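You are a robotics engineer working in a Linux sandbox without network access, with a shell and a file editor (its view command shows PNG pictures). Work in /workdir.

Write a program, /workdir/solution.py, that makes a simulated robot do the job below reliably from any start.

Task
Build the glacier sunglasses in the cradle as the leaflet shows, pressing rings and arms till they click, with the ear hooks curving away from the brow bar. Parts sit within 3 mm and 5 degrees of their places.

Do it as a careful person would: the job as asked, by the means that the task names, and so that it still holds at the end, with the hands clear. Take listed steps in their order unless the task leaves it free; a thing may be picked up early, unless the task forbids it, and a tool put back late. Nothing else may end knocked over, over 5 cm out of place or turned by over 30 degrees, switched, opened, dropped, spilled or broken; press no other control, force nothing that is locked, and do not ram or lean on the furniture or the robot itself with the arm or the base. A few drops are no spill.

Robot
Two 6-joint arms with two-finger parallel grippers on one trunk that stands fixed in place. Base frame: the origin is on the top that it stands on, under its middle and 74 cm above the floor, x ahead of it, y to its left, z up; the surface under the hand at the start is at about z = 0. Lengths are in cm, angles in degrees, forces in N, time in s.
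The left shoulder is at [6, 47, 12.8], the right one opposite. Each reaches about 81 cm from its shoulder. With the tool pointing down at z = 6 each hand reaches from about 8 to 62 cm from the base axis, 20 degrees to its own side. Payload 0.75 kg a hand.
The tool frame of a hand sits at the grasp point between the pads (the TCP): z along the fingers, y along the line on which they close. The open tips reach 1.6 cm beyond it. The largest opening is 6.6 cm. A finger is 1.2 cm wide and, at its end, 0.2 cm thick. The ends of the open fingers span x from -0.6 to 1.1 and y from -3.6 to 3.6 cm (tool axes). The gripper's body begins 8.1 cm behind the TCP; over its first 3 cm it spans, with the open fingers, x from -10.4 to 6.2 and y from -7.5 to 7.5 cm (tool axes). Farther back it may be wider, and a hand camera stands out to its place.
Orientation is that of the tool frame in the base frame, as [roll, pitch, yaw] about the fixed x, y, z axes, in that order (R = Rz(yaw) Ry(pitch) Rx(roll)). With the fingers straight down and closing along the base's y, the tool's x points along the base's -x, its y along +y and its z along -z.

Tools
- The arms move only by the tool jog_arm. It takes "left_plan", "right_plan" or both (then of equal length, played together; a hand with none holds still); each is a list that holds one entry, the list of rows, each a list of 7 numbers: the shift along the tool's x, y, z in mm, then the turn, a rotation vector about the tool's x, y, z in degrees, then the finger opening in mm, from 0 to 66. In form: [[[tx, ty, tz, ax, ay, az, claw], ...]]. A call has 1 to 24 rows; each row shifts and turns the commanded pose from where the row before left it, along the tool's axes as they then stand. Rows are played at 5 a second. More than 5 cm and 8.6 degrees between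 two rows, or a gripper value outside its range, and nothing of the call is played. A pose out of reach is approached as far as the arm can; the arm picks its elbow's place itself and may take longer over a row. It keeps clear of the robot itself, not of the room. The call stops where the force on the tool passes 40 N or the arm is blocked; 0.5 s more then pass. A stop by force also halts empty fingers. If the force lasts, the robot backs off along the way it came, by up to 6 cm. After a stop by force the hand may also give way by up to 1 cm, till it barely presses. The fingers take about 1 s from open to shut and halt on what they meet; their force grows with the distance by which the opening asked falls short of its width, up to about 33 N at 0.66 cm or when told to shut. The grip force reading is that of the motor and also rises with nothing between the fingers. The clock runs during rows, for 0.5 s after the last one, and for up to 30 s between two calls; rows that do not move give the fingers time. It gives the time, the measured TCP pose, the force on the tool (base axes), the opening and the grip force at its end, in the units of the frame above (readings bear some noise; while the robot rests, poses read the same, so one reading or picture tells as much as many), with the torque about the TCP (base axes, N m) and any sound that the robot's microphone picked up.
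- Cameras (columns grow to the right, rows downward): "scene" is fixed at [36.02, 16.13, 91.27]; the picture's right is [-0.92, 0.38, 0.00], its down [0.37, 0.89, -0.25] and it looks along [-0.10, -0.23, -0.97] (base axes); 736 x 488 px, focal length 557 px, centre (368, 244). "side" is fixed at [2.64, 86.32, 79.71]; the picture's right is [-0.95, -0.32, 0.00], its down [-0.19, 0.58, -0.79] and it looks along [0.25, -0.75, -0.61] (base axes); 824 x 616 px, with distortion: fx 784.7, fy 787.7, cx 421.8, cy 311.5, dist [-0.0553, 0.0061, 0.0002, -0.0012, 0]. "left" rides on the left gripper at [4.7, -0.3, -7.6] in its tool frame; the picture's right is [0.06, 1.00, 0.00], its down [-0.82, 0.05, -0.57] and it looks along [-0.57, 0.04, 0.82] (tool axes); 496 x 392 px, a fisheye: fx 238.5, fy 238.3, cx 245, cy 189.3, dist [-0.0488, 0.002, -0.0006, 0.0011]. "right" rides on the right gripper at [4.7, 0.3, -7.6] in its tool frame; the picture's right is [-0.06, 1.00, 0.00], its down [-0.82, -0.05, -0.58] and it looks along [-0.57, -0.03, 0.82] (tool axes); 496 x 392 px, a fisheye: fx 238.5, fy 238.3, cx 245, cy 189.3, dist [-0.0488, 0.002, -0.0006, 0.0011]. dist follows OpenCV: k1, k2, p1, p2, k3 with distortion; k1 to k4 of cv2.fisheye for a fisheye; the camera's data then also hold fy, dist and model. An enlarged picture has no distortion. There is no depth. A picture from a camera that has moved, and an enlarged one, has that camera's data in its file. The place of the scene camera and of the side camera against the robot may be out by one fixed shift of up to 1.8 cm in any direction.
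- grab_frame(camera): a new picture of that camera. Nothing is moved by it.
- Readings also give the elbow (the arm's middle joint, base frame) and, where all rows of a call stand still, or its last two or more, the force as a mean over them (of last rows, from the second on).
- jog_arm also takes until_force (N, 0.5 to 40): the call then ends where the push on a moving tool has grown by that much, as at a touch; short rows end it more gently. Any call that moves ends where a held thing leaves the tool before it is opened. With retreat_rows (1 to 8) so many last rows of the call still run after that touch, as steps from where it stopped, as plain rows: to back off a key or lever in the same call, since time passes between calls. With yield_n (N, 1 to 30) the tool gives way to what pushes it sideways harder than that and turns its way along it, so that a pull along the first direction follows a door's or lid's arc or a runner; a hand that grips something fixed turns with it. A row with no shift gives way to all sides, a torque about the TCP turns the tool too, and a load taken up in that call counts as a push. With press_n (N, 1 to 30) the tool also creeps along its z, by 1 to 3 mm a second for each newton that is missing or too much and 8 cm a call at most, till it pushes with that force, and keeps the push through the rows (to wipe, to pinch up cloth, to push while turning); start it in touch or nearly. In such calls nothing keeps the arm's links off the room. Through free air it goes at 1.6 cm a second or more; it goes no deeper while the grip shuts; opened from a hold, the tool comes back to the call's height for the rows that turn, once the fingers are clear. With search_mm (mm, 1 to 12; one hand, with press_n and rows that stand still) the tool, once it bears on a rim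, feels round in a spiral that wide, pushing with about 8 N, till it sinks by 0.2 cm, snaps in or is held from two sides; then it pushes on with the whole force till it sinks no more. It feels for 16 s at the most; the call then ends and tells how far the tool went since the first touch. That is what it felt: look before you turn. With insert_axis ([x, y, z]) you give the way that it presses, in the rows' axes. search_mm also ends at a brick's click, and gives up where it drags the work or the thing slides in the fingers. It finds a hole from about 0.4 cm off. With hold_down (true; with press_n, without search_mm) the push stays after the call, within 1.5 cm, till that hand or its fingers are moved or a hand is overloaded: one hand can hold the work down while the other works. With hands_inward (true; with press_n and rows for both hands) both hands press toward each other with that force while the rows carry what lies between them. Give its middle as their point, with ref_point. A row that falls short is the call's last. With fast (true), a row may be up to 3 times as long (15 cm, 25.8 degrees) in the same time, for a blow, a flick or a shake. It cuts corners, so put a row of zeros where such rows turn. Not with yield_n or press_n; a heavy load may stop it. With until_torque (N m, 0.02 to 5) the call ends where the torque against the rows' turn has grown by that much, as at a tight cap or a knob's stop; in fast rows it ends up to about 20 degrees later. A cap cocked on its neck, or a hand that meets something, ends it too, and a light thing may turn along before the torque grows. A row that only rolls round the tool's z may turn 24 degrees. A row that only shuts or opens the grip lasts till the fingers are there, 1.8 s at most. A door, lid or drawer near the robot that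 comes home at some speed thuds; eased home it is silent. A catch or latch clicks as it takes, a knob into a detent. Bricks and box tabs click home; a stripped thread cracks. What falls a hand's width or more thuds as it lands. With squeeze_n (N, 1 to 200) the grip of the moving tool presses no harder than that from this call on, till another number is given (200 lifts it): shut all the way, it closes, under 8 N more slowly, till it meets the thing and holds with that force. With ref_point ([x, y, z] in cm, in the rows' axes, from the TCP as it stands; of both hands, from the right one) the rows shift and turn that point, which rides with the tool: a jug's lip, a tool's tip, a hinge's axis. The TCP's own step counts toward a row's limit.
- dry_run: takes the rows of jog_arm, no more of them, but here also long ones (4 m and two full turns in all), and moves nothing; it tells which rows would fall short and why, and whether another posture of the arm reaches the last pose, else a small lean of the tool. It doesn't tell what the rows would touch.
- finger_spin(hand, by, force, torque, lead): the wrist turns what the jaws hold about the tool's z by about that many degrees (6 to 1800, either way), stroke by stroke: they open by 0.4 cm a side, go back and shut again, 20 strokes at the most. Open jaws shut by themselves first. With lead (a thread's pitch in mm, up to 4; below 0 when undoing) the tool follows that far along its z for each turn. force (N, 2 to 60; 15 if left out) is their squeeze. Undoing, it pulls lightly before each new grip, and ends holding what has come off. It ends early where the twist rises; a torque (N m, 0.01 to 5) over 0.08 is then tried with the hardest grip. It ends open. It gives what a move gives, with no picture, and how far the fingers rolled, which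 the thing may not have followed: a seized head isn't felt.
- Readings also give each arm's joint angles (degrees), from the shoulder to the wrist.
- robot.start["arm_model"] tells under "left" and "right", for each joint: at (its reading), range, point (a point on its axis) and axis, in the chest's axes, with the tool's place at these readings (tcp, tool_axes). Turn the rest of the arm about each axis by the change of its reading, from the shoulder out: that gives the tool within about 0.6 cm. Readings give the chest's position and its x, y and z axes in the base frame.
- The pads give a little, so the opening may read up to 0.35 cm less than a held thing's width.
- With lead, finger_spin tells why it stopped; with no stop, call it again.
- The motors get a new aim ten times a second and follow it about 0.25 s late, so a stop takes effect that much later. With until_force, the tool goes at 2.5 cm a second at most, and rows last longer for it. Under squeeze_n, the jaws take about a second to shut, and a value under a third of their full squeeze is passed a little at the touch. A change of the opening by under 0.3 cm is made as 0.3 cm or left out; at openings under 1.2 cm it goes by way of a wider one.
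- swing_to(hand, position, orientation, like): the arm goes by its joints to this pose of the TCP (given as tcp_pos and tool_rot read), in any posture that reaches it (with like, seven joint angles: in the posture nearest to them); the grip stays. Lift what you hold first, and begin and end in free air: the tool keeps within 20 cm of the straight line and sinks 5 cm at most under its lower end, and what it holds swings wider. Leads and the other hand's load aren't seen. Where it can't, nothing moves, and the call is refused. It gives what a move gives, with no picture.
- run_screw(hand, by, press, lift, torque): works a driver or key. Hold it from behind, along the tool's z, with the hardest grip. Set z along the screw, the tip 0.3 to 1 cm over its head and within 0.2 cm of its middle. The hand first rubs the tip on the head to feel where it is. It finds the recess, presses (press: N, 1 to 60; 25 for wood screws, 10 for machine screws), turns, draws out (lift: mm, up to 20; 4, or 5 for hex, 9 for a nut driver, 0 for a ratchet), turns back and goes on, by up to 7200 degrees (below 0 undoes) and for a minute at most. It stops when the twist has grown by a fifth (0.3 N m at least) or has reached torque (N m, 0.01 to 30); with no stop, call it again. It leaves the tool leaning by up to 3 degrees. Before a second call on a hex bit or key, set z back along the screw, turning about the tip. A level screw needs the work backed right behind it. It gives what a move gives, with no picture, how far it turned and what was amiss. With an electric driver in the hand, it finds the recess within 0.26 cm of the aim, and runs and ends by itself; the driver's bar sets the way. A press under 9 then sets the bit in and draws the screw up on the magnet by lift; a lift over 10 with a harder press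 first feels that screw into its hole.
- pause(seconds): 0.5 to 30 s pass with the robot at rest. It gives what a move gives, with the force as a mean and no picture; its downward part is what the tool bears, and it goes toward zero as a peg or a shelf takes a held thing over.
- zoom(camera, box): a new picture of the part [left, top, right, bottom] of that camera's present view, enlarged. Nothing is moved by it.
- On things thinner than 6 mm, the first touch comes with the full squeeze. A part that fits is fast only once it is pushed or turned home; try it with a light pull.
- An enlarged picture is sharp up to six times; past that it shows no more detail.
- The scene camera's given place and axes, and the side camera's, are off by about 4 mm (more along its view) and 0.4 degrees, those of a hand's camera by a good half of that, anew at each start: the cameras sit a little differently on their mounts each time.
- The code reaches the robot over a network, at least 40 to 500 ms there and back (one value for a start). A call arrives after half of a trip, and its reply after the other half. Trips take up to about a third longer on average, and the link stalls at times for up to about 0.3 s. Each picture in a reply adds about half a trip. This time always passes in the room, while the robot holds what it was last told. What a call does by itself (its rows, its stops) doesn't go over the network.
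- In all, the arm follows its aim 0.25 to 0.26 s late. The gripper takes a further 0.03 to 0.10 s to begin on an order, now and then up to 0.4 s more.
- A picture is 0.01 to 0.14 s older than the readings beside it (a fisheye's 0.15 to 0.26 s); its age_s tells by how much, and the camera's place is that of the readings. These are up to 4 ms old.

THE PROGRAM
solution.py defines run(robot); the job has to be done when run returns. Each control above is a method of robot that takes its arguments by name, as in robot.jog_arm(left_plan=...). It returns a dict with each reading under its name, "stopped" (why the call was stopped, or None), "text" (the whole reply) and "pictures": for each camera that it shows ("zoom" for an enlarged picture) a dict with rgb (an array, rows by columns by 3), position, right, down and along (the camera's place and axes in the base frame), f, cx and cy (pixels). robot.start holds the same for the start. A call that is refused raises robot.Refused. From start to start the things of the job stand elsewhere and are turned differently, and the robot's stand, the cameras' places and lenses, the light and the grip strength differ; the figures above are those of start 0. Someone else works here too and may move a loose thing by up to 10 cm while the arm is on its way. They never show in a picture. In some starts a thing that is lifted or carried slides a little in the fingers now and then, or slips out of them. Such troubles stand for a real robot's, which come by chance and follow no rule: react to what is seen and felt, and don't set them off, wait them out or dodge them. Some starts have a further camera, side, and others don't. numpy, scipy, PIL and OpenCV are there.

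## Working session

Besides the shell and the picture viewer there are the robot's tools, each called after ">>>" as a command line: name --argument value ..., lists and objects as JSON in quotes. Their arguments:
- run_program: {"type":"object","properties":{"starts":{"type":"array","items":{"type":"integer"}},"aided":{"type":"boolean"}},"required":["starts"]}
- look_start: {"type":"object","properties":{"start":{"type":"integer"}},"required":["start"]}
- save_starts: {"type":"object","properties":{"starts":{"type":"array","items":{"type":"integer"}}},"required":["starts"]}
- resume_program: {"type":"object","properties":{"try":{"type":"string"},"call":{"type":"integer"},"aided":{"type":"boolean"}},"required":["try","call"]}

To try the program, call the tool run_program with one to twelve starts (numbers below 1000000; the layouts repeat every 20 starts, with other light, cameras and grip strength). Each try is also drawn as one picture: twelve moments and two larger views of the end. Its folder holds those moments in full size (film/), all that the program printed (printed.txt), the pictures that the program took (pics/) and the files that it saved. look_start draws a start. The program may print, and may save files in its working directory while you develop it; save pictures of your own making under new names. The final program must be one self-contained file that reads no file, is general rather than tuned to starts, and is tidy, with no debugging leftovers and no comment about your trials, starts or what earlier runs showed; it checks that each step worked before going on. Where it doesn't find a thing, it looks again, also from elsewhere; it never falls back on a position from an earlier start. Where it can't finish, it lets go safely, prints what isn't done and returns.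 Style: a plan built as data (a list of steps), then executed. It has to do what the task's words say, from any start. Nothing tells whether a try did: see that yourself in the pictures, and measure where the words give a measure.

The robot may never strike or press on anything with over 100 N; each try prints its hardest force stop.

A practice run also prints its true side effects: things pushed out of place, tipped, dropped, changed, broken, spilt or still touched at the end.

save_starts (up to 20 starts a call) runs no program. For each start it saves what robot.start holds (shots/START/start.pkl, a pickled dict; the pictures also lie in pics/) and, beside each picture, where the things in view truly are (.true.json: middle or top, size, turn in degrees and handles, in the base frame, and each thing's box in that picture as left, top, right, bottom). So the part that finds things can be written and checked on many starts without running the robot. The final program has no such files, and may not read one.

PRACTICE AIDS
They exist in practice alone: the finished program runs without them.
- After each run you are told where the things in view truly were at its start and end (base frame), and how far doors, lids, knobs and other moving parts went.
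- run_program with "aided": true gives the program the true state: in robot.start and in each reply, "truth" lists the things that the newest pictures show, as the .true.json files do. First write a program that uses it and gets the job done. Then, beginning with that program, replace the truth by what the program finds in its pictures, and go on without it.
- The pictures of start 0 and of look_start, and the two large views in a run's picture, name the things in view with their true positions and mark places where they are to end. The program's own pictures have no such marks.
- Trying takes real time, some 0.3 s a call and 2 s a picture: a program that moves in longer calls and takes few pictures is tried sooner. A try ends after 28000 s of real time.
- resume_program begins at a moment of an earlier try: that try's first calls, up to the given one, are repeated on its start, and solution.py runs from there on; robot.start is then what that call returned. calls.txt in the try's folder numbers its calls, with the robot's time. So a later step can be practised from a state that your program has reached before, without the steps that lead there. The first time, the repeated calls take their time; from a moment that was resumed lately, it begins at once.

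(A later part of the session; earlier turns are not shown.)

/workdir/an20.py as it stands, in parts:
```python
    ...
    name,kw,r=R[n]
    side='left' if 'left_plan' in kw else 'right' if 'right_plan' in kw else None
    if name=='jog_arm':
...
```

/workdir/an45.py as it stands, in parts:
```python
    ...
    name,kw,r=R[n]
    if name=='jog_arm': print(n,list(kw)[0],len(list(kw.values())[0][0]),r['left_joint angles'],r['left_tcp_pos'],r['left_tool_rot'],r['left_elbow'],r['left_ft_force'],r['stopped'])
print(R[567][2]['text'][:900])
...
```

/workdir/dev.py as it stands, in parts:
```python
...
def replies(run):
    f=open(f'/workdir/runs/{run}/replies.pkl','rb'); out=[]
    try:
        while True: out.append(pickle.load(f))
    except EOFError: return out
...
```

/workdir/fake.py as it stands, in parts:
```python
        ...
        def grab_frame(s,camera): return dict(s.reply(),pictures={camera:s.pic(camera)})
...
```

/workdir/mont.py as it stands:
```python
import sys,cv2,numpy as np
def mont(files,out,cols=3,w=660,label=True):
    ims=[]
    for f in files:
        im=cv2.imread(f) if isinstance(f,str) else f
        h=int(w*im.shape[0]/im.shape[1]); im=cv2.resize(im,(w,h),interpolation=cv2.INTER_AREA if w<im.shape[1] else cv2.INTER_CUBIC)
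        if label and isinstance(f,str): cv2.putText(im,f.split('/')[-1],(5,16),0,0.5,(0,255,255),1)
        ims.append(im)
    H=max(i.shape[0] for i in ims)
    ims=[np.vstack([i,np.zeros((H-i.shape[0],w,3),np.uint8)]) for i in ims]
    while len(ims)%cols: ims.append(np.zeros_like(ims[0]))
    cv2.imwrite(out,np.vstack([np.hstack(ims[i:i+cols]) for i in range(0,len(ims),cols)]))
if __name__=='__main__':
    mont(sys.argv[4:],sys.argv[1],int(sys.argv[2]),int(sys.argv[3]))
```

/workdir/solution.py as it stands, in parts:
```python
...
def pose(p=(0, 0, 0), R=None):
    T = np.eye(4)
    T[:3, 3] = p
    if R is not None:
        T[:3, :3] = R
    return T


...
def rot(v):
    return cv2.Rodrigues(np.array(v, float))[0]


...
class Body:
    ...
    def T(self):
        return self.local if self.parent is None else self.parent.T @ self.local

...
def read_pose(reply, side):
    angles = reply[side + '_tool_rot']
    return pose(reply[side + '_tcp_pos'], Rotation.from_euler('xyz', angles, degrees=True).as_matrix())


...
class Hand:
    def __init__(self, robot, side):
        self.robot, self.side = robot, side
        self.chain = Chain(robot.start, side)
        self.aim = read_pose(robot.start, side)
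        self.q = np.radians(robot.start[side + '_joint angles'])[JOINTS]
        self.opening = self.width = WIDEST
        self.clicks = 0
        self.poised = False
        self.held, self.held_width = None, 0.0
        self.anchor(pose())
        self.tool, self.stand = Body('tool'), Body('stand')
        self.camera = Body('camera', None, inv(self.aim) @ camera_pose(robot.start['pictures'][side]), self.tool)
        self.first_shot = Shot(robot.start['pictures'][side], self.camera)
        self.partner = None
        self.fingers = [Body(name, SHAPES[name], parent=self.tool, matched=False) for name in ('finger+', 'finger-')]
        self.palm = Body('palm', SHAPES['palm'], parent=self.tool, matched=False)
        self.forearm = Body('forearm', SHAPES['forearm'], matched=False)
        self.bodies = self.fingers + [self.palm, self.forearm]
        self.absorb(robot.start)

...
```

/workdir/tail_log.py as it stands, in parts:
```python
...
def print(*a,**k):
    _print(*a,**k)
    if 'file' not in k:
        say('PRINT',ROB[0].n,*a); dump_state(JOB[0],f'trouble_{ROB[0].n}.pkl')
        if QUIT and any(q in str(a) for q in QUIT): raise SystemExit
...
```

```bash
cd /workdir && cat > probe.py <<'E'
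def run(robot):
    s=robot.start
    print('t',s['t'],s['right_tcp_pos'],s['right_tool_rot'],s['right_ft_force'],s['right_grip_width'],s.get('stopped'),[l for l in s['text'].split('\n') if 'heard' in l or 'leant' in l])
    r=robot.grab_frame(camera='left')
    for t in r['truth']:
        if t['name'] in('glacier frame','lens ring'): print(t['name'],t['centre'],t['yaw'],t.get('tilt'))
E
cp probe.py solution.py
```

```text
(no output)
```

>>> resume_program --try "026_start8668" --call 480 --aided true

```text
start 8668: the program ran to its end; ended at 795 s after 1 calls; force stops 0; side effects: gl ring1 is still touched; picture: runs/028_start8668/film.png
truly, at the start (base frame, cm): glacier frame middle [40.5, 20.7, 2.0], turned -105.0 degrees; dark lens middle [31.0, 21.2, 1.9], turned -90.0 degrees; side shield middle [45.4, -3.2, 2.1], turned 172.0 degrees; ear hook middle [41.1, -20.3, 3.7], turned -90.0 degrees; dark lens middle [31.0, 12.2, 1.9], turned -90.0 degrees; side shield middle [42.2, -12.6, 2.1], turned -109.0 degrees; ear hook middle [41.1, -24.8, 3.7], turned -90.0 degrees; lens ring middle [31.0, -13.8, 1.9], turned -90.0 degrees; temple arm middle [42.7, 2.8, 6.4], turned -90.0 degrees; lens ring middle [31.0, -22.8, 1.9], turned -90.0 degrees; temple arm middle [42.7, -3.2, 6.4], turned -90.0 degrees; frame cradle middle [33.0, -0.3, 1.9], turned -90.0 degrees; small parts board middle [35.5, -0.3, 1.7], turned -90.0 degrees; glacier sunglasses leaflet middle [58.9, 4.4, 13.3], turned -90.0 degrees
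truly, at the end (base frame, cm): glacier frame middle [33.2, -0.6, 3.5], turned -95.0 degrees; dark lens middle [32.8, -4.1, 3.1], turned -93.0 degrees; side shield middle [45.2, -3.4, 2.1], turned 172.0 degrees; ear hook middle [40.8, -20.5, 3.7], turned -90.0 degrees; dark lens middle [33.4, 3.0, 3.3], turned -95.0 degrees; side shield middle [42.0, -12.8, 2.1], turned -109.0 degrees; ear hook middle [40.8, -25.0, 3.7], turned -90.0 degrees; lens ring middle [33.5, 3.0, 3.7], turned -97.0 degrees; temple arm middle [42.5, 2.5, 6.4], turned -90.0 degrees; lens ring middle [32.8, -3.8, 4.0], turned -91.0 degrees; temple arm middle [42.5, -3.5, 6.4], turned -90.0 degrees; frame cradle middle [32.9, -0.4, 1.9], turned -90.0 degrees; small parts board middle [35.3, -0.5, 1.7], turned -90.0 degrees; glacier sunglasses leaflet middle [58.9, 4.4, 13.3], turned -90.0 degrees
t 794.7 [32.9, -3.71, 5.44] [179.7, -2.2, -99.3] [4.5, 6.6, 2.5] 5.22 None []
glacier frame [33.2, -0.6, 3.5] -95.0 3
lens ring [33.5, 3.0, 3.7] -97.0 3
lens ring [32.8, -3.8, 4.0] -91.0 4
```

>>> resume_program --try "026_start8668" --call 478 --aided true

```text
start 8668: the program ran to its end; ended at 786 s after 1 calls; force stops 0; side effects: gl ring1 is still touched; picture: runs/029_start8668/film.png
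truly, at the start (base frame, cm): glacier frame middle [40.5, 20.7, 2.0], turned -105.0 degrees; dark lens middle [31.0, 21.2, 1.9], turned -90.0 degrees; side shield middle [45.4, -3.2, 2.1], turned 172.0 degrees; ear hook middle [41.1, -20.3, 3.7], turned -90.0 degrees; dark lens middle [31.0, 12.2, 1.9], turned -90.0 degrees; side shield middle [42.2, -12.6, 2.1], turned -109.0 degrees; ear hook middle [41.1, -24.8, 3.7], turned -90.0 degrees; lens ring middle [31.0, -13.8, 1.9], turned -90.0 degrees; temple arm middle [42.7, 2.8, 6.4], turned -90.0 degrees; lens ring middle [31.0, -22.8, 1.9], turned -90.0 degrees; temple arm middle [42.7, -3.2, 6.4], turned -90.0 degrees; frame cradle middle [33.0, -0.3, 1.9], turned -90.0 degrees; small parts board middle [35.5, -0.3, 1.7], turned -90.0 degrees; glacier sunglasses leaflet middle [58.9, 4.4, 13.3], turned -90.0 degrees
truly, at the end (base frame, cm): glacier frame middle [32.9, -0.4, 3.2], turned -91.0 degrees; dark lens middle [32.8, -4.0, 2.9], turned -89.0 degrees; side shield middle [45.2, -3.4, 2.1], turned 172.0 degrees; ear hook middle [40.8, -20.5, 3.7], turned -90.0 degrees; dark lens middle [33.0, 3.2, 2.9], turned -91.0 degrees; side shield middle [42.0, -12.8, 2.1], turned -109.0 degrees; ear hook middle [40.8, -25.0, 3.7], turned -90.0 degrees; lens ring middle [33.0, 3.2, 3.3], turned -93.0 degrees; temple arm middle [42.5, 2.5, 6.4], turned -90.0 degrees; lens ring middle [32.8, -4.0, 3.5], turned -91.0 degrees; temple arm middle [42.5, -3.5, 6.4], turned -90.0 degrees; frame cradle middle [32.9, -0.4, 1.9], turned -90.0 degrees; small parts board middle [35.3, -0.5, 1.7], turned -90.0 degrees; glacier sunglasses leaflet middle [58.9, 4.4, 13.3], turned -90.0 degrees
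t 786.0 [32.95, -3.86, 4.98] [179.9, -2.6, -99.8] [5.1, 6.9, 2.2] 5.22 None []
glacier frame [32.9, -0.4, 3.2] -91.0 0
lens ring [33.0, 3.2, 3.3] -93.0 0
lens ring [32.8, -4.0, 3.5] -91.0 0
```

```bash
cd /workdir && cp final_026.py solution.py && cat > an59.py <<'E'
from dev import *
import glob,os,sys,collections
# all jog calls: commanded displacement profile (base z) and result
out=[]
for run in sorted(glob.glob('runs/02[45]_start*')):
    run=os.path.basename(run); R=replies(run)
    aim={s:read_pose(R[0],s) for s in('left','right')}; now={s:read_pose(R[0],s) for s in aim}
    for k,(name,kw,r) in enumerate(R[1:],1):
        if name=='jog_arm':
            s='left' if 'left_plan' in kw else 'right'; rows=np.array(kw[s+'_plan'][0]); T=now[s]; P=[np.zeros(3)]
            for row in rows:
                P.append(P[-1]+T[:3,:3]@row[:3]/10); T=T@pose(R=rot(np.radians(row[3:6])))
            out.append(dict(run=run,k=k,s=s,P=np.array(P),a=now[s][:3,3],b=np.array(r[s+'_tcp_pos']),F=r[s+'_ft_force'],t=r['t'],q=r[s+'_joint angles'],w=r[s+'_grip_width']))
        if 'left_tcp_pos' in r: now={s:read_pose(r,s) for s in aim}
pickle.dump(out,open('/tmp/jogs.pkl','wb'))
def is_pass(j):
    z=j['P'][:,2]; return len(z)>15 and z.max()-z[-1]>1.6 and z.max()-z[-1]<1.9 and z.argmax()>0
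prev=None; D=[]
for j in out:
    if prev and is_pass(j) and is_pass(prev) and prev['s']==j['s'] and j['k']==prev['k']+1:
        D.append([*j['P'][-1],*(j['b']-j['a'])])
    prev=j
D=np.array(D); print(len(D))
for i,n in enumerate('xyz'):
    g=np.polyfit(D[:,i],D[:,3+i],1); print(n,'gain %.2f'%g[0],'resid sd %.2f'%np.std(D[:,3+i]-np.polyval(g,D[:,i])),'cmd sd %.2f'%D[:,i].std(), 'move-cmd pct',np.percentile(D[:,3+i]-D[:,i],[0.5,5,25,50,75,95,99.5]).round(2))
for lo,hi in((-2,-.5),(-.5,-.3),(-.3,-.15),(-.15,0),(0,.15),(.15,.3),(.3,.5),(.5,2)):
    m=(D[:,2]>=lo)&(D[:,2]<hi); print(lo,hi,m.sum(),np.percentile(D[m,5]-D[m,2],[1,10,50,90,99]).round(2))
# small steps down after a pass
S=[]; prev=None; n=0
for j in out:
    z=j['P'][:,2]; step=len(z)<7 and -.35<z[-1]<-.05 and np.linalg.norm(j['P'][-1][:2])<.02
    if step and prev and prev['s']==j['s'] and (is_pass(prev) or n): n+=1; S.append([n,z[-1],*(j['b']-j['a']),j['F'][2],j['t']-prev['t']])
    else: n=0
    prev=j
S=np.array(S)
for n in(1,2,3):
    m=(S[:,0]==n)&(S[:,5]<7); print('step',n,m.sum(),'dz-cmd',np.percentile(S[m,4]-S[m,1],[1,10,50,90,99]).round(2),'lat',np.percentile(np.hypot(S[m,2],S[m,3]),[50,90,99]).round(2),'cmd',S[m,1].mean().round(2))
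E
python an59.py
```

```text
2574
x gain 1.07 resid sd 0.06 cmd sd 0.08 move-cmd pct [-0.16 -0.09 -0.04 -0.    0.03  0.09  0.16]
y gain 1.21 resid sd 0.06 cmd sd 0.08 move-cmd pct [-0.17 -0.1  -0.04  0.    0.04  0.11  0.17]
z gain 0.91 resid sd 0.20 cmd sd 0.28 move-cmd pct [-0.57 -0.31 -0.1  -0.01  0.11  0.36  0.71]
-2 -0.5 189 [-0.41 -0.12  0.09  0.53  0.75]
-0.5 -0.3 230 [-0.58 -0.33 -0.01  0.26  0.6 ]
-0.3 -0.15 255 [-0.66 -0.26 -0.04  0.24  0.41]
-0.15 0 802 [-0.43 -0.21 -0.02  0.19  0.57]
0 0.15 740 [-0.43 -0.19  0.01  0.21  0.49]
0.15 0.3 210 [-0.42 -0.25 -0.    0.23  0.56]
0.3 0.5 104 [-0.68 -0.27  0.02  0.26  0.6 ]
0.5 2 44 [-0.71 -0.27 -0.05  0.18  0.43]
step 1 515 dz-cmd [-0.17 -0.08  0.03  0.16  0.22] lat [0.03 0.07 0.14] cmd -0.2
step 2 280 dz-cmd [-0.2  -0.08  0.05  0.19  0.26] lat [0.04 0.07 0.1 ] cmd -0.2
step 3 175 dz-cmd [-0.16 -0.07  0.04  0.2   0.25] lat [0.04 0.08 0.11] cmd -0.22
```

```bash
cd /workdir && ls && wc -l src/*.py && cat src/g_*.py
```

```text
D1.json
__pycache__
an1.py
an10.py
an11.py
an12.py
an13.py
an14.py
an15.py
an16.py
an17.py
an18.py
an19.py
an2.py
an20.py
an21.py
an22.py
an23.py
an24.py
an25.py
an26.py
an27.py
an28.py
an29.py
an3.py
an30.py
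an31.py
an32.py
an33.py
an34.py
an35.py
an36.py
an37.py
an4.py
an40.py
an41.py
an42.py
an43.py
an44.py
an45.py
an46.py
an47.py
an48.py
an49.py
an5.py
an50.py
an51.py
an52.py
an53.py
an54.py
an55.py
an56.py
an57.py
an58.py
an59.py
an6.py
an7.py
an8.py
an9.py
build.py
cal1.pkl
calib.py
calib2.py
cfg.py
cfg_drop.py
cfg_q.py
cols.pkl
dev.py
dump.py
e1.py
e2.py
e3.py
e4.py
e5.py
e6.py
e7.py
ed.py
exp1.py
exp2.py
exp_ctrl.py
exp_ctrl2.py
exp_ctrl3.py
fake.py
final_026.py
found.pkl
fv.py
jobs.txt
lib0.py
models_p.py
mont.py
ortho.py
pics
plot.py
poses9.pkl
probe.py
replay.py
runs
shots
solution.py
src
src_018
src_021
src_023
src_024
src_025
start0
t1.py
t2.py
tail_dev.py
tail_log.py
trace.py
undefined.py
x1.py
x2.py
x3.py
x_trouble.py
   222 src/a_geometry.py
   106 src/b_shapes.py
   262 src/c_vision.py
    85 src/d_chain.py
   163 src/e_hand.py
   141 src/f_scene.py
   207 src/g_motion.py
   262 src/h_grasps.py
   278 src/i_finder.py
   306 src/j_skills.py
   273 src/k_plan.py
    93 src/kin0.py
  2398 total
# ---------------------------------------------------------------------------
# Moving: long ways through free air, and short ones with care
# ---------------------------------------------------------------------------

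# How far (degrees) each joint's aim can lie below and above its reading in free air.
FREE_LAG = np.radians([[-0.4, -1.9, -1.0, -0.7, -1.0, -0.7], [0.4, 0.9, 1.0, 0.7, 1.0, 0.7]])
SAG = 0.5        # cm by which the aim is kept above a way, as the arm hangs below it
BERTH = 1.3      # cm of room kept on long ways
RUN_UP = 1.8     # cm of slow way in which the joints take up their play
TOUCH = 7.5      # N of upward force that the reading passes only when the tool has met something
STIFFNESS = 13   # N by which it grows for each cm that the aim then gains on the tool
MOST_LEAD = 4.0  # cm by which the aim may ever gain on the tool


def check(hand, stopped):
    """Raise the trouble that a move's stop or the fingers' width tells of."""
    for each in (hand, hand.partner):
        if each.bereft:
            raise Trouble(f'the {each.held.name} slipped out of the {each.side} hand')
    if stopped:
        raise Trouble(f'the {hand.side} hand was stopped: {stopped}')


def sweep(hand, a, b):
    """Postures from a to b, evenly in the joints and close enough together for rows."""
    coarse = [hand.true_pose(q) for q in np.linspace(a, b, 7)]
    distance, angle = np.max([gap(A, B) for A, B in zip(coarse, coarse[1:])], axis=0) * 6
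    return list(np.linspace(a, b, 1 + max(1, int(np.ceil(max(distance / 2.2, angle / 7)))))[1:])


def straight(hand, a, b):
    """Postures from a to b that keep the tool on a straight line."""
    postures = [hand.joints(T, a) for T in line(hand.true_pose(a), hand.true_pose(b), 1.5)]
    return sweep(hand, a, b) if any(q is None for q in postures) else postures


def raised(hand, q, height, backward):
    """A posture with the tool at least at that height: straight up or back along the fingers, as it can be reached."""
    T = hand.true_pose(q)
    rise, up = height - T[2, 3], T[:3, 2] / min(T[2, 2], -0.5) if backward else Z
    inward = unit((apply(hand.base, hand.chain.points[1]) - T[:3, 3]) * (1, 1, 0))
    for pull in (0, 0.2, 0.4, 0.8, 1.4) if rise > 0.5 else ():
        above = hand.joints(shifted(T, rise * (up + pull * inward)), q)
        if np.isfinite(hand.chain.strain(above)):
            return above
    return q


def roundabout(hand, goal, free):
    """Legs found by growing a tree of random steps from each end till the two can be joined."""
    random, trees = np.random.default_rng(0), ([[hand.q]], [[goal]])
    for k in range(600):
        tree, other = trees[k % 2], trees[1 - k % 2]
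        way = tree[random.integers(len(tree))]
        T, size = hand.true_pose(way[-1]), random.uniform(0.3, 1)
        T = shifted(T, size * random.normal((0, 0, 4), 5)) @ pose(R=rot(size * random.normal(0, 0.25, 3)))
        q = hand.joints(T, way[-1])
        if np.isfinite(hand.chain.strain(q)) and free(sweep(hand, way[-1], q)):
            tree.append(way + [q])
            rest = min(other, key=lambda w: np.abs(w[-1] - q)[:3].sum() + 0.1 * random.random())
            if free(sweep(hand, q, rest[-1])):
                stops = (tree[-1] + rest[::-1])[::1 - 2 * (k % 2)]
                return [sweep(hand, a, b) for a, b in zip(stops, stops[1:])]
    return None


def find_way(scene, hand, goal):
    """Legs (lists of postures) that lead low to the goal without touching anything; None if none do."""
    ends = [(hand.true_pose(q)[:3, 3], scene.room(hand, q) - 0.1) for q in (hand.q, goal)]

    def free(postures, berth=BERTH):
        for q in postures:
            at = hand.true_pose(q)[:3, 3]
            if scene.room(hand, q) < min(berth, *[room + 0.15 * np.linalg.norm(at - end) for end, room in ends]):
                return False
        return True

    low = min(end[2] for end, _ in ends)
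    for rise, backward in itertools.product((0, 2, 4, 7, 10, 14, 18, 23, 29), (False, True)):
        stops = [hand.q, *[raised(hand, q, low + rise, backward) for q in (hand.q, goal)], goal]
        legs = [way(hand, a, b) for way, a, b in zip((straight, sweep, straight), stops, stops[1:]) if a is not b]
        if all(map(free, legs)):
            return legs
    return roundabout(hand, goal, lambda postures: free(postures, 0.7 * BERTH))


def travel(scene, hand, T):
    goal = hand.joints(T)
    legs = None if goal is None else find_way(scene, hand, goal)
    if legs is None:
        raise Trouble(f'there is no free way for the {hand.side} hand')
    for leg in legs:
        aims = [shifted(hand.chain.forward(q), SAG * Z) for q in leg]
        check(hand, hand.play(aims + aims[-1:]))
        aimed = hand.chain.inverse(hand.aim, hand.q)
        if aimed is not None:
            hand.aim = hand.chain.forward(hand.q + np.clip(aimed - hand.q, *FREE_LAG))


def nudge(hand, T, stride):
    """Move the aim by what the tool lacks to have the pose T."""
    check(hand, hand.play(line(hand.aim, hand.correction(T), stride)))


def lack(hand, T, point=(0, 0, 0), back=Z):
    """What a point of the tool lacks to be where it is at the pose T: sideways, backward, and the angle."""
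    miss = apply(T, point) - apply(hand.tool.T, point)
    return np.linalg.norm(np.cross(miss, back)), miss @ back, gap(hand.tool.T, T)[1]


def settle(hand, T, within=0.1, height=0.15, point=(0, 0, 0), back=Z, tries=7):
    """Come in on the pose T by the same slow way, each time aiming off by what was missed.

    Friction then holds every joint back alike, so a move that goes on from here keeps its line.
    """
    for attempt in range(tries):
        aside, ahead, angle = lack(hand, T, point, back)
        if hand.poised and aside < within and abs(ahead) < height and angle < 1.0:
            return True
        share = 1.0 if attempt < 2 else max(0.45, 1.5 / attempt) if aside < 0.15 else 0.9
        aim = hand.correction(T, point, share)
        top = shifted(aim, RUN_UP * hand.base[:3, :3].T @ back)
        way_out, way_in = line(hand.aim, top, 0.45), line(top, aim, 0.13)
        for aims in [way_out + way_in] if len(way_out + way_in) <= 24 else [way_out, way_in]:
            check(hand, hand.play(aims))
        if hand.push > TOUCH + 3:
            raise Trouble(f'something holds the {hand.side} hand up')
        hand.poised = True
    aside, ahead, _ = lack(hand, T, point, back)
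    return aside < within and abs(ahead) < height


def advance(hand, way, distance, step=0.25, firm=TOUCH, track=None):
    """Go so far along a way, by the readings, steering toward the line through the pose track if one is given.

    Tells whether the tool got there, and did not halt under the force firm.
    """
    start, aimed, gone = hand.tool.T[:3, 3], 0.0, 0.0
    while gone < distance - 0.04:
        T, more = hand.tool.T, np.clip(distance - gone, 0.4 * step, step)
        if track is not None:
            T = blend(T, shifted(track, (T - track)[:3, 3] @ way * way), 0.6)
        nudge(hand, shifted(T, more * way), 0.08 if way[2] < 0 else 0.25)
        aimed, before, gone = aimed + more, gone, (hand.tool.T[:3, 3] - start) @ way
        if aimed - gone > MOST_LEAD or hand.push > firm and gone - before < 0.6 * more:
            return False
    return True


def ease(hand):
    """Take back the force with which the tool presses down."""
    if hand.push > 5:
        nudge(hand, shifted(hand.tool.T, (hand.push - 4) / STIFFNESS * Z), 0.15)


def draw(hand, distance, way=Z, step=0.7):
    """Draw the tool out along a straight line."""
    if not advance(hand, way, distance, step, np.inf, hand.tool.T):
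        hand.play([shifted(hand.chain.forward(hand.q), SAG * Z)])
        raise Trouble(f'something holds the {hand.side} hand down')


def extricate(scene, hand):
    """Draw the hand on till it and what it holds are clear of everything."""
    for _ in range(8):
        if scene.room(hand, hand.q) > 0.25:
            return
        draw(hand, 1.5, Z if hand.held else -hand.tool.T[:3, 2])


def set_opening(hand, opening, **options):
    poised = hand.poised
    hand.play([hand.aim] * 2, opening, **options)
    hand.poised = poised


def spread(scene, hand):
    """Open the empty fingers as far as gives them the most room."""
    best = scene.room(hand, hand.q), hand.opening
    for opening in np.arange(WIDEST, hand.opening, -0.4)[::-1]:
        room = scene.room(hand, hand.q, opening)
        if room < best[0] - 0.1:
            break
        best = max(best[0], room), opening
    if best[1] > hand.opening:
        set_opening(hand, best[1])


def vantage(scene, hand, focus, across=None, size=1.0, unlike=()):
    """A free pose with a clear view of the focus, if need be across another line of sight."""
    offers = []
    for yaw, lean, distance in itertools.product(range(0, 360, 20), (0, 20, 35, 50), (7, 10, 14, 19)):
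        T = pose(focus, tool_axes(yaw, lean)) @ pose((0, 0, -distance - size))
        sight = unit(focus - apply(T, hand.camera.local[:3, 3]))
        slant = 0 if across is None else 4 * (sight @ across) ** 2
        offers.append((distance / 10 + slant + sum(3 * max(0, sight @ u) ** 8 for u in unlike), T))
    best, others = (np.inf, None), [body for body in scene.bodies() if body not in hand.bodies]
    for cost, T in sorted(offers, key=lambda offer: offer[0]):
        if cost > best[0]:
            break
        q = hand.joints(T)
        cost += hand.chain.strain(q)
        if cost < best[0] and scene.room(hand, q, WIDEST, within=2.5) > 2.0:
            eye = apply(T, hand.camera.local[:3, 3])
            if scene.in_sight(eye, focus, min(size, 1.5), others):
                best = cost, T
    return best[1]
```

```bash
cd /workdir && cat src/i_*.py
```

```text
# ---------------------------------------------------------------------------
# Finding things whose places are not known, by their colours and silhouettes
# ---------------------------------------------------------------------------

GROUNDS = {'table': 0.0, 'wood': BOARD_TOP, 'mat': MAT_TOP}
LIGHTS = np.array([0.5, 0.65, 0.82, 1.0, 1.25])
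BENCH = np.array([(-21, -42), (17, 42)])    # the corners of the part of the table that is searched


def grid(us, vs):
    return np.stack(np.meshgrid(us, vs), axis=-1).astype(float)


def wood_on(shot, ground):
    """For points of the table's plane: 0.5 where the picture shows wood, -0.5 where not, 0 where it is dark."""
    uv = shot.pixels(np.dstack([ground, np.full(ground.shape[:2], BOARD_TOP)]))
    logs = np.log(shot.colours(uv) + DARK)
    lit = shot.shows(uv) & (np.abs(ground - (30, 0)) < (25, 45)).all(2)
    if not lit.any():
        return np.zeros(lit.shape)
    lit &= logs.mean(2) > np.percentile(logs.mean(2)[lit], 80) - 0.9
    warmth = logs[..., 0] - logs[..., 2]
    return (np.clip((warmth - np.percentile(warmth[lit], 30)) / 0.4, 0, 1) - 0.5) * lit


def board_in(shots):
    """The board's pose in the base frame, by matching its plan to the wood that the pictures show."""
    xs, ys = np.arange(0, 61), np.arange(-50, 51)
    wood = sum(wood_on(shot, grid(xs, ys)) for shot in shots)
    best = -np.inf, None
    for yaw in range(-60, 61, 2):
        x, y = np.moveaxis(grid(*2 * [np.arange(-34, 35)]) @ turn(Z, yaw)[:2, :2], 2, 0)
        off_board = np.maximum(np.abs(x - 2.5) - 10, np.abs(y) - 27)
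        off_wood = np.maximum(off_board, np.minimum(4.5 - np.abs(x), 9 - np.abs(y)))
        plan = np.clip(-off_wood, -1, 1) * np.clip(4 - off_board, 0, 1)
        match = cv2.filter2D(wood, -1, plan, borderType=cv2.BORDER_CONSTANT)
        row, column = np.unravel_index(match.argmax(), match.shape)
        if match.max() > best[0]:
            best = match.max(), pose((xs[column], ys[row], 0), turn(Z, yaw))
    return best[1]


def misfit(logs, material):
    """How unlike a material the log colours are, in the light and with the sheen that suit best."""
    colour = np.array(COLOURS[material])
    sheens = [0] if material in GROUNDS else [0, 0.1 * colour.max(), 0.25 * colour.max()]
    d = logs[:, None] - np.log([light * colour + sheen + DARK for light in LIGHTS for sheen in sheens])
    brighter = d.mean(2, keepdims=True)
    return (((d - brighter) / 0.08) ** 2 + (brighter / 0.4) ** 2).sum(2).min(1)


class Evidence:
    """For each cell of a picture, from -1 to 1: whether a material lies where bare ground is expected."""

    def __init__(self, shot, material, bodies, cell):
        self.shot, self.cell = shot, cell
        columns, rows = shot.size // cell
        colours = cv2.resize(shot.rgb[:rows * cell, :columns * cell], (columns, rows), interpolation=cv2.INTER_AREA)
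        uv = ((grid(range(columns), range(rows)) + 0.5) * cell - 0.5).reshape(-1, 2)
        depth, _, expected = shot.cast(bodies + shot.screens, uv)
        self.hits = apply(shot.camera.T, shot.rays(uv) * np.minimum(depth, 1e3)[:, None])
        bare = np.any([(expected == MATERIALS.index(m)) & (np.abs(self.hits[:, 2] - z) < 0.01)
                       for m, z in GROUNDS.items()], axis=0) & shot.shows(uv)
        bare = cv2.erode(bare.reshape(rows, columns).astype(np.uint8), np.ones((3, 3))).ravel() > 0
        self.map = np.zeros((rows, columns), np.float32)
        if bare.any():
            colours = colours.reshape(-1, 3)[bare] + 1
            colours *= np.median(np.array([*COLOURS.values()])[expected[bare]] / colours, axis=0)
            logs = np.log(colours + DARK)
            rivals = [m for m in (*GROUNDS, 'yellow', 'brown', 'red', 'grey', 'glass') if m != material]
            odds = np.min([misfit(logs, m) for m in rivals], axis=0).clip(max=40) - misfit(logs, material)
            self.map.ravel()[bare] = np.clip(odds / 4, -1, 1)

    def patches(self):
        """Area (square cm) and middle of each patch of the material on the bench."""
        count, labels = cv2.connectedComponents(cv2.dilate((self.map > 0.5).astype(np.uint8), np.ones((3, 3))))
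        eye, found = self.shot.camera.T[:3, 3], []
        for k in range(1, count):
            hits = self.hits[((labels == k) & (self.map > 0.5)).ravel()]
            middle = hits.mean(0)
            if ((middle[:2] > BENCH[0]) & (middle[:2] < BENCH[1])).all():
                area = len(hits) * (self.cell * np.linalg.norm(middle - eye) / self.shot.f[0]) ** 2
                found.append((area, middle + 0.8 * unit(eye - middle)))
        return found

    def under(self, clouds, grain):
        """For each cloud of points, the evidence (square cm) within its silhouette."""
        pixels = grain * self.shot.f[0] / np.linalg.norm(clouds[0, 0] - self.shot.camera.T[:3, 3])
        size = np.maximum(np.array(self.map.shape[::-1]) * self.cell / pixels, 4).astype(int)
        coarse = np.pad(cv2.resize(self.map, size, interpolation=cv2.INTER_AREA), 1)
        at = (self.shot.pixels(clouds) + 0.5) * size / self.cell / self.map.shape[::-1]
        at = np.clip(at + 1, 0, size + 1).astype(int)
        cells = np.sort(at[..., 1] * coarse.shape[1] + at[..., 0], axis=1)
        return (coarse.ravel()[cells] * (np.diff(cells, axis=1, prepend=-1) > 0)).sum(1) * grain ** 2


def filling(shape, random, count=700):
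    """Points spread through a shape, and the grain at which they cover it."""
    P = shape.middle + shape.half * random.uniform(-1, 1, (20000, 3))
    P = P[shape.distance(P, 0.01) < 0]
    return P[:count] - shape.middle, (8 * shape.half.prod() * len(P) / 20000 / 300) ** (1 / 3)


def guesses(part, evidences, around, spread, lean):
    """(Evidence, pose) for the part near a point, the best first: random poses, each bettered by small changes."""
    random = np.random.default_rng(0)
    points, grain = filling(part.shape, random)

    def scores(R, at):
        clouds = np.einsum('nij,kj->nki', R, points) + at[:, None]
        sunk = np.maximum(floor_height(at) - clouds[..., 2].min(1), 0)
        return sum(evidence.under(clouds, grain) for evidence in evidences) - 3 * sunk

    found = []
    for rest in RESTS[part.name]:
        R = Rotation.from_rotvec(random.uniform(0, 2 * np.pi, (1500, 1)) * Z).as_matrix() @ rest
        at = around + random.normal(0, spread, (1500, 3))
        at[:, 2] = floor_height(at) - (points @ rest[2]).min() + random.choice([0, 0, 0, 1, 2], 1500)
        R = Rotation.from_rotvec(random.normal(0, lean, (1500, 3))).as_matrix() @ R
        best = np.argsort(-scores(R, at))[:10]
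        R, at = R[best], at[best]
        for size in np.geomspace(1, 0.15, 12):
            change = size * random.normal(0, (0.4, 0.4, 0.25, 0.07, 0.07, 0.25), (10, 24, 6))
            change[:, 0] = 0
            R = Rotation.from_rotvec(change[..., 3:].reshape(-1, 3)).as_matrix() @ np.repeat(R, 24, axis=0)
            at = (at[:, None] + change[..., :3]).reshape(-1, 3)
            score = scores(R, at)
            best = score.reshape(10, 24).argmax(1) + 24 * np.arange(10)
            R, at, score = R[best], at[best], score[best]
        found += [(s, pose(p - r @ part.shape.middle, r)) for s, r, p in zip(score, R, at)]
    return sorted(found, key=lambda guess: -guess[0])


def distinct(poses):
    """The first few poses that are turned well away from one another."""
    kept = []
    for T in poses:
        alike = [gap(T, other)[1] for other in kept if angle_between(T[:3, 2], other[:3, 2]) < 40]
        if len(kept) < 6 and len(alike) < 2 and min(alike, default=180) > 30:
            kept.append(T)
    return kept


def floor_height(at):
    """Height of the cradle, the board or the bare table under points."""
    board = SHAPES['board']
    on_board = (np.abs(at[..., :2] - board.middle[:2]) < board.half[:2]).all(-1)
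    return np.maximum(BOARD_TOP * on_board, MAT_TOP * (np.abs(at[..., :2]) < (4.5, 9)).all(-1))


def fallen(part):
    """The pose of a part that has come straight down."""
    return shifted(part.T, min(0, floor_height(part.middle) + 1.2 - apply(part.T, part.shape.corners)[:, 2].min()) * Z)


def lookout(hand, x, y, yaw, lean, distance):
    """A pose of the left hand that points at (x, y) on the table, or its mirror image for the right."""
    side = 1 if hand.side == 'left' else -1
    return backed(pose((x, side * y, 0), tool_axes(side * yaw, lean)), distance)


HOME = (-4, 27, -35, 10, 21)
LOOKOUTS = [(7, 12, -15, 20, 24), (4, 8, -65, 30, 24), (-12, 14, -30, 0, 26), (5, 26, -10, 15, 24)]


def post(scene, hand, place=HOME):
    """Send an empty hand to its home or to a lookout."""
    T = lookout(hand, *place)
    if hand.held is None and np.greater(gap(hand.tool.T, T), (2.5, 10)).any():
        travel(scene, hand, T)
        set_opening(hand, WIDEST)


def find_board(scene):
    """Tie both hands to the board: roughly by the fixed camera, then each by its own."""
    for attempt, place in enumerate(LOOKOUTS):
        pictures = [scene.robot.grab_frame(camera=name)['pictures'][name]
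                    for name in ('scene', 'left', 'right')[:3 if attempt else 1]]
        board = board_in([Shot(picture, Body('camera', None, camera_pose(picture))) for picture in pictures])
        for hand in scene.hands:
            hand.anchor(board)
        scene.look(scene.hands)
        if all([scene.look([hand]).sees(scene.board, 0.45, 50) for hand in scene.hands]):
            return
        for hand in scene.hands:
            travel(scene, hand, lookout(hand, *place[:-1], 30))
    raise Trouble('the board is not to be seen')


def calibrate(scene, hand):
    """Find how the camera sits on the hand, by the fingers that it sees."""
    camera, views, fits = hand.camera, [], []
    for opening in (WIDEST, 1.6):
        set_opening(hand, opening)
        scene.rest()
        fingers = [Body(finger.name, finger.shape, finger.local, hand.tool) for finger in hand.fingers]
        views.append((hand.shot(hand.tool.T[:3, 3], 5), fingers))
    set_opening(hand, WIDEST)
    for start in [camera.local @ pose((x, 0, z)) for x in (0, 0.35, -0.35) for z in (0, 0.6, -0.6, 1.2, -1.2)]:
        camera.local, shares = start, []
        for play, (shot, fingers) in zip((0.2, 0.03), views):
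            camera.loosen(play, play, afresh=not shares)
            shares += map(fit([shot], fingers, [camera], spacing=5).share, fingers)
        fits.append((np.mean(shares), camera.local))
    share, camera.local = max(fits, key=lambda found: found[0])
    if share < 0.5:
        raise Trouble(f'the {hand.side} camera does not show the fingers')


def span(part):
    """Radius within which a part is looked at."""
    return np.linalg.norm(part.shape.half) + 1


def views_of(scene, focus, size):
    """Pictures of a place from two sides."""
    shots, sights = [], []
    for hand in sorted(2 * scene.hands, key=lambda h: np.linalg.norm(lookout(h, *HOME)[:3, 3] - focus)):
        if len(shots) < 2 and hand.held is None:
            post(scene, hand.partner)
            T = vantage(scene, hand, focus, size=size, unlike=sights)
            if T is not None:
                travel(scene, hand, T)
                set_opening(hand, WIDEST)
                scene.look([hand])
                shots.append(scene.freeze(scene.look([hand], focus, size + 2).shots[-1]))
                sights.append(unit(focus - hand.camera.T[:3, 3]))
    return shots


def examine(scene, part, focus, hints=()):
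    """Look closely at a place and give the part the pose that fits best there. Gives the pictures, if one fits."""
    shots = views_of(scene, focus, span(part) - 1)
    scene.forget(part)
    if not shots:
        return None
    known = scene.fixtures + scene.parts
    evidences = [Evidence(shot, MATERIALS[part.shape.material[0]], known, 3) for shot in shots]
    part.put(hints[0] if hints else pose(focus - part.shape.middle))
    for lean in (0, 0.3, 0.6):
        poses = distinct(T for _, T in guesses(part, evidences, focus, 0.8 + lean, lean))
        flipped = part.T @ part.pivot @ pose(R=OVERTURNED) @ inv(part.pivot)
        seen = refit(shots, known + scene.riders(part), part, hints[1:], poses + [flipped] * (lean > 0))
        if seen.overall > 0.75 or not seen.hits:
            break
    twin = any(other.name == part.name and np.linalg.norm(other.middle - part.middle) < 0.3 for other in known)
    if seen.hits < 30 or seen.overall < 0.6 or twin:
        return None
    part.loosen(0.05, 0.5)
    scene.parts += scene.riders(part)
    return shots


def search(scene, part, hints=()):
    """Find a part: first at the poses hinted at, then anywhere on the bench, from one lookout after another.

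    Gives close pictures of it.
    """
    if part.missed > 1:
        scene.forget(part)
    close = hints and examine(scene, part, apply(hints[0], part.shape.middle), hints)
    if close:
        return close
    for place, lean in zip(LOOKOUTS, (0, 0.5, 0.2, 0.5)):
        for hand in scene.hands:
            post(scene, hand, place)
        shots, known = map(scene.freeze, scene.look(scene.hands).shots), scene.fixtures + scene.parts
        evidences = [Evidence(shot, MATERIALS[part.shape.material[0]], known, 1) for shot in shots]
        seeds = []
        for area, at in sorted((patch for e in evidences for patch in e.patches()), key=lambda patch: -patch[0]):
            if area > 0.3 and len(seeds) < 5 and all(np.linalg.norm(at - seed) > span(part) - 1 for seed in seeds):
                seeds.append(at)
        finds = [guesses(part, evidences, seed, 0.25 * span(part), lean)[0] for seed in seeds]
        for score, T in sorted(finds, key=lambda find: -find[0])[:3]:
            close = score > 0.5 and examine(scene, part, apply(T, part.shape.middle))
            if close:
                return close
    raise Trouble(f'a {part.name} is not to be found')
```

```bash
cd /workdir && cmp solution.py final_026.py && echo "solution.py is the tidy build" && ls -lt runs | head -8
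```

```text
solution.py is the tidy build
total 460
drwxr-xr-x 4 agent agent 4096 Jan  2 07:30 029_start8668
drwxr-xr-x 4 agent agent 4096 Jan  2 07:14 028_start8668
drwxr-xr-x 5 agent agent 4096 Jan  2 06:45 027_start2040
drwxr-xr-x 5 agent agent 4096 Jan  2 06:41 027_start8668
drwxr-xr-x 4 agent agent 4096 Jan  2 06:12 026_start3162
drwxr-xr-x 4 agent agent 4096 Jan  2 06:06 026_start2040
drwxr-xr-x 4 agent agent 4096 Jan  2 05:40 026_start12058
```

>>> save_starts --starts '[8668]'

```text
shots/8668: start.pkl, pics/000_scene.true.json, pics/000_right.true.json, pics/000_left.true.json, pics/000_side.true.json
```

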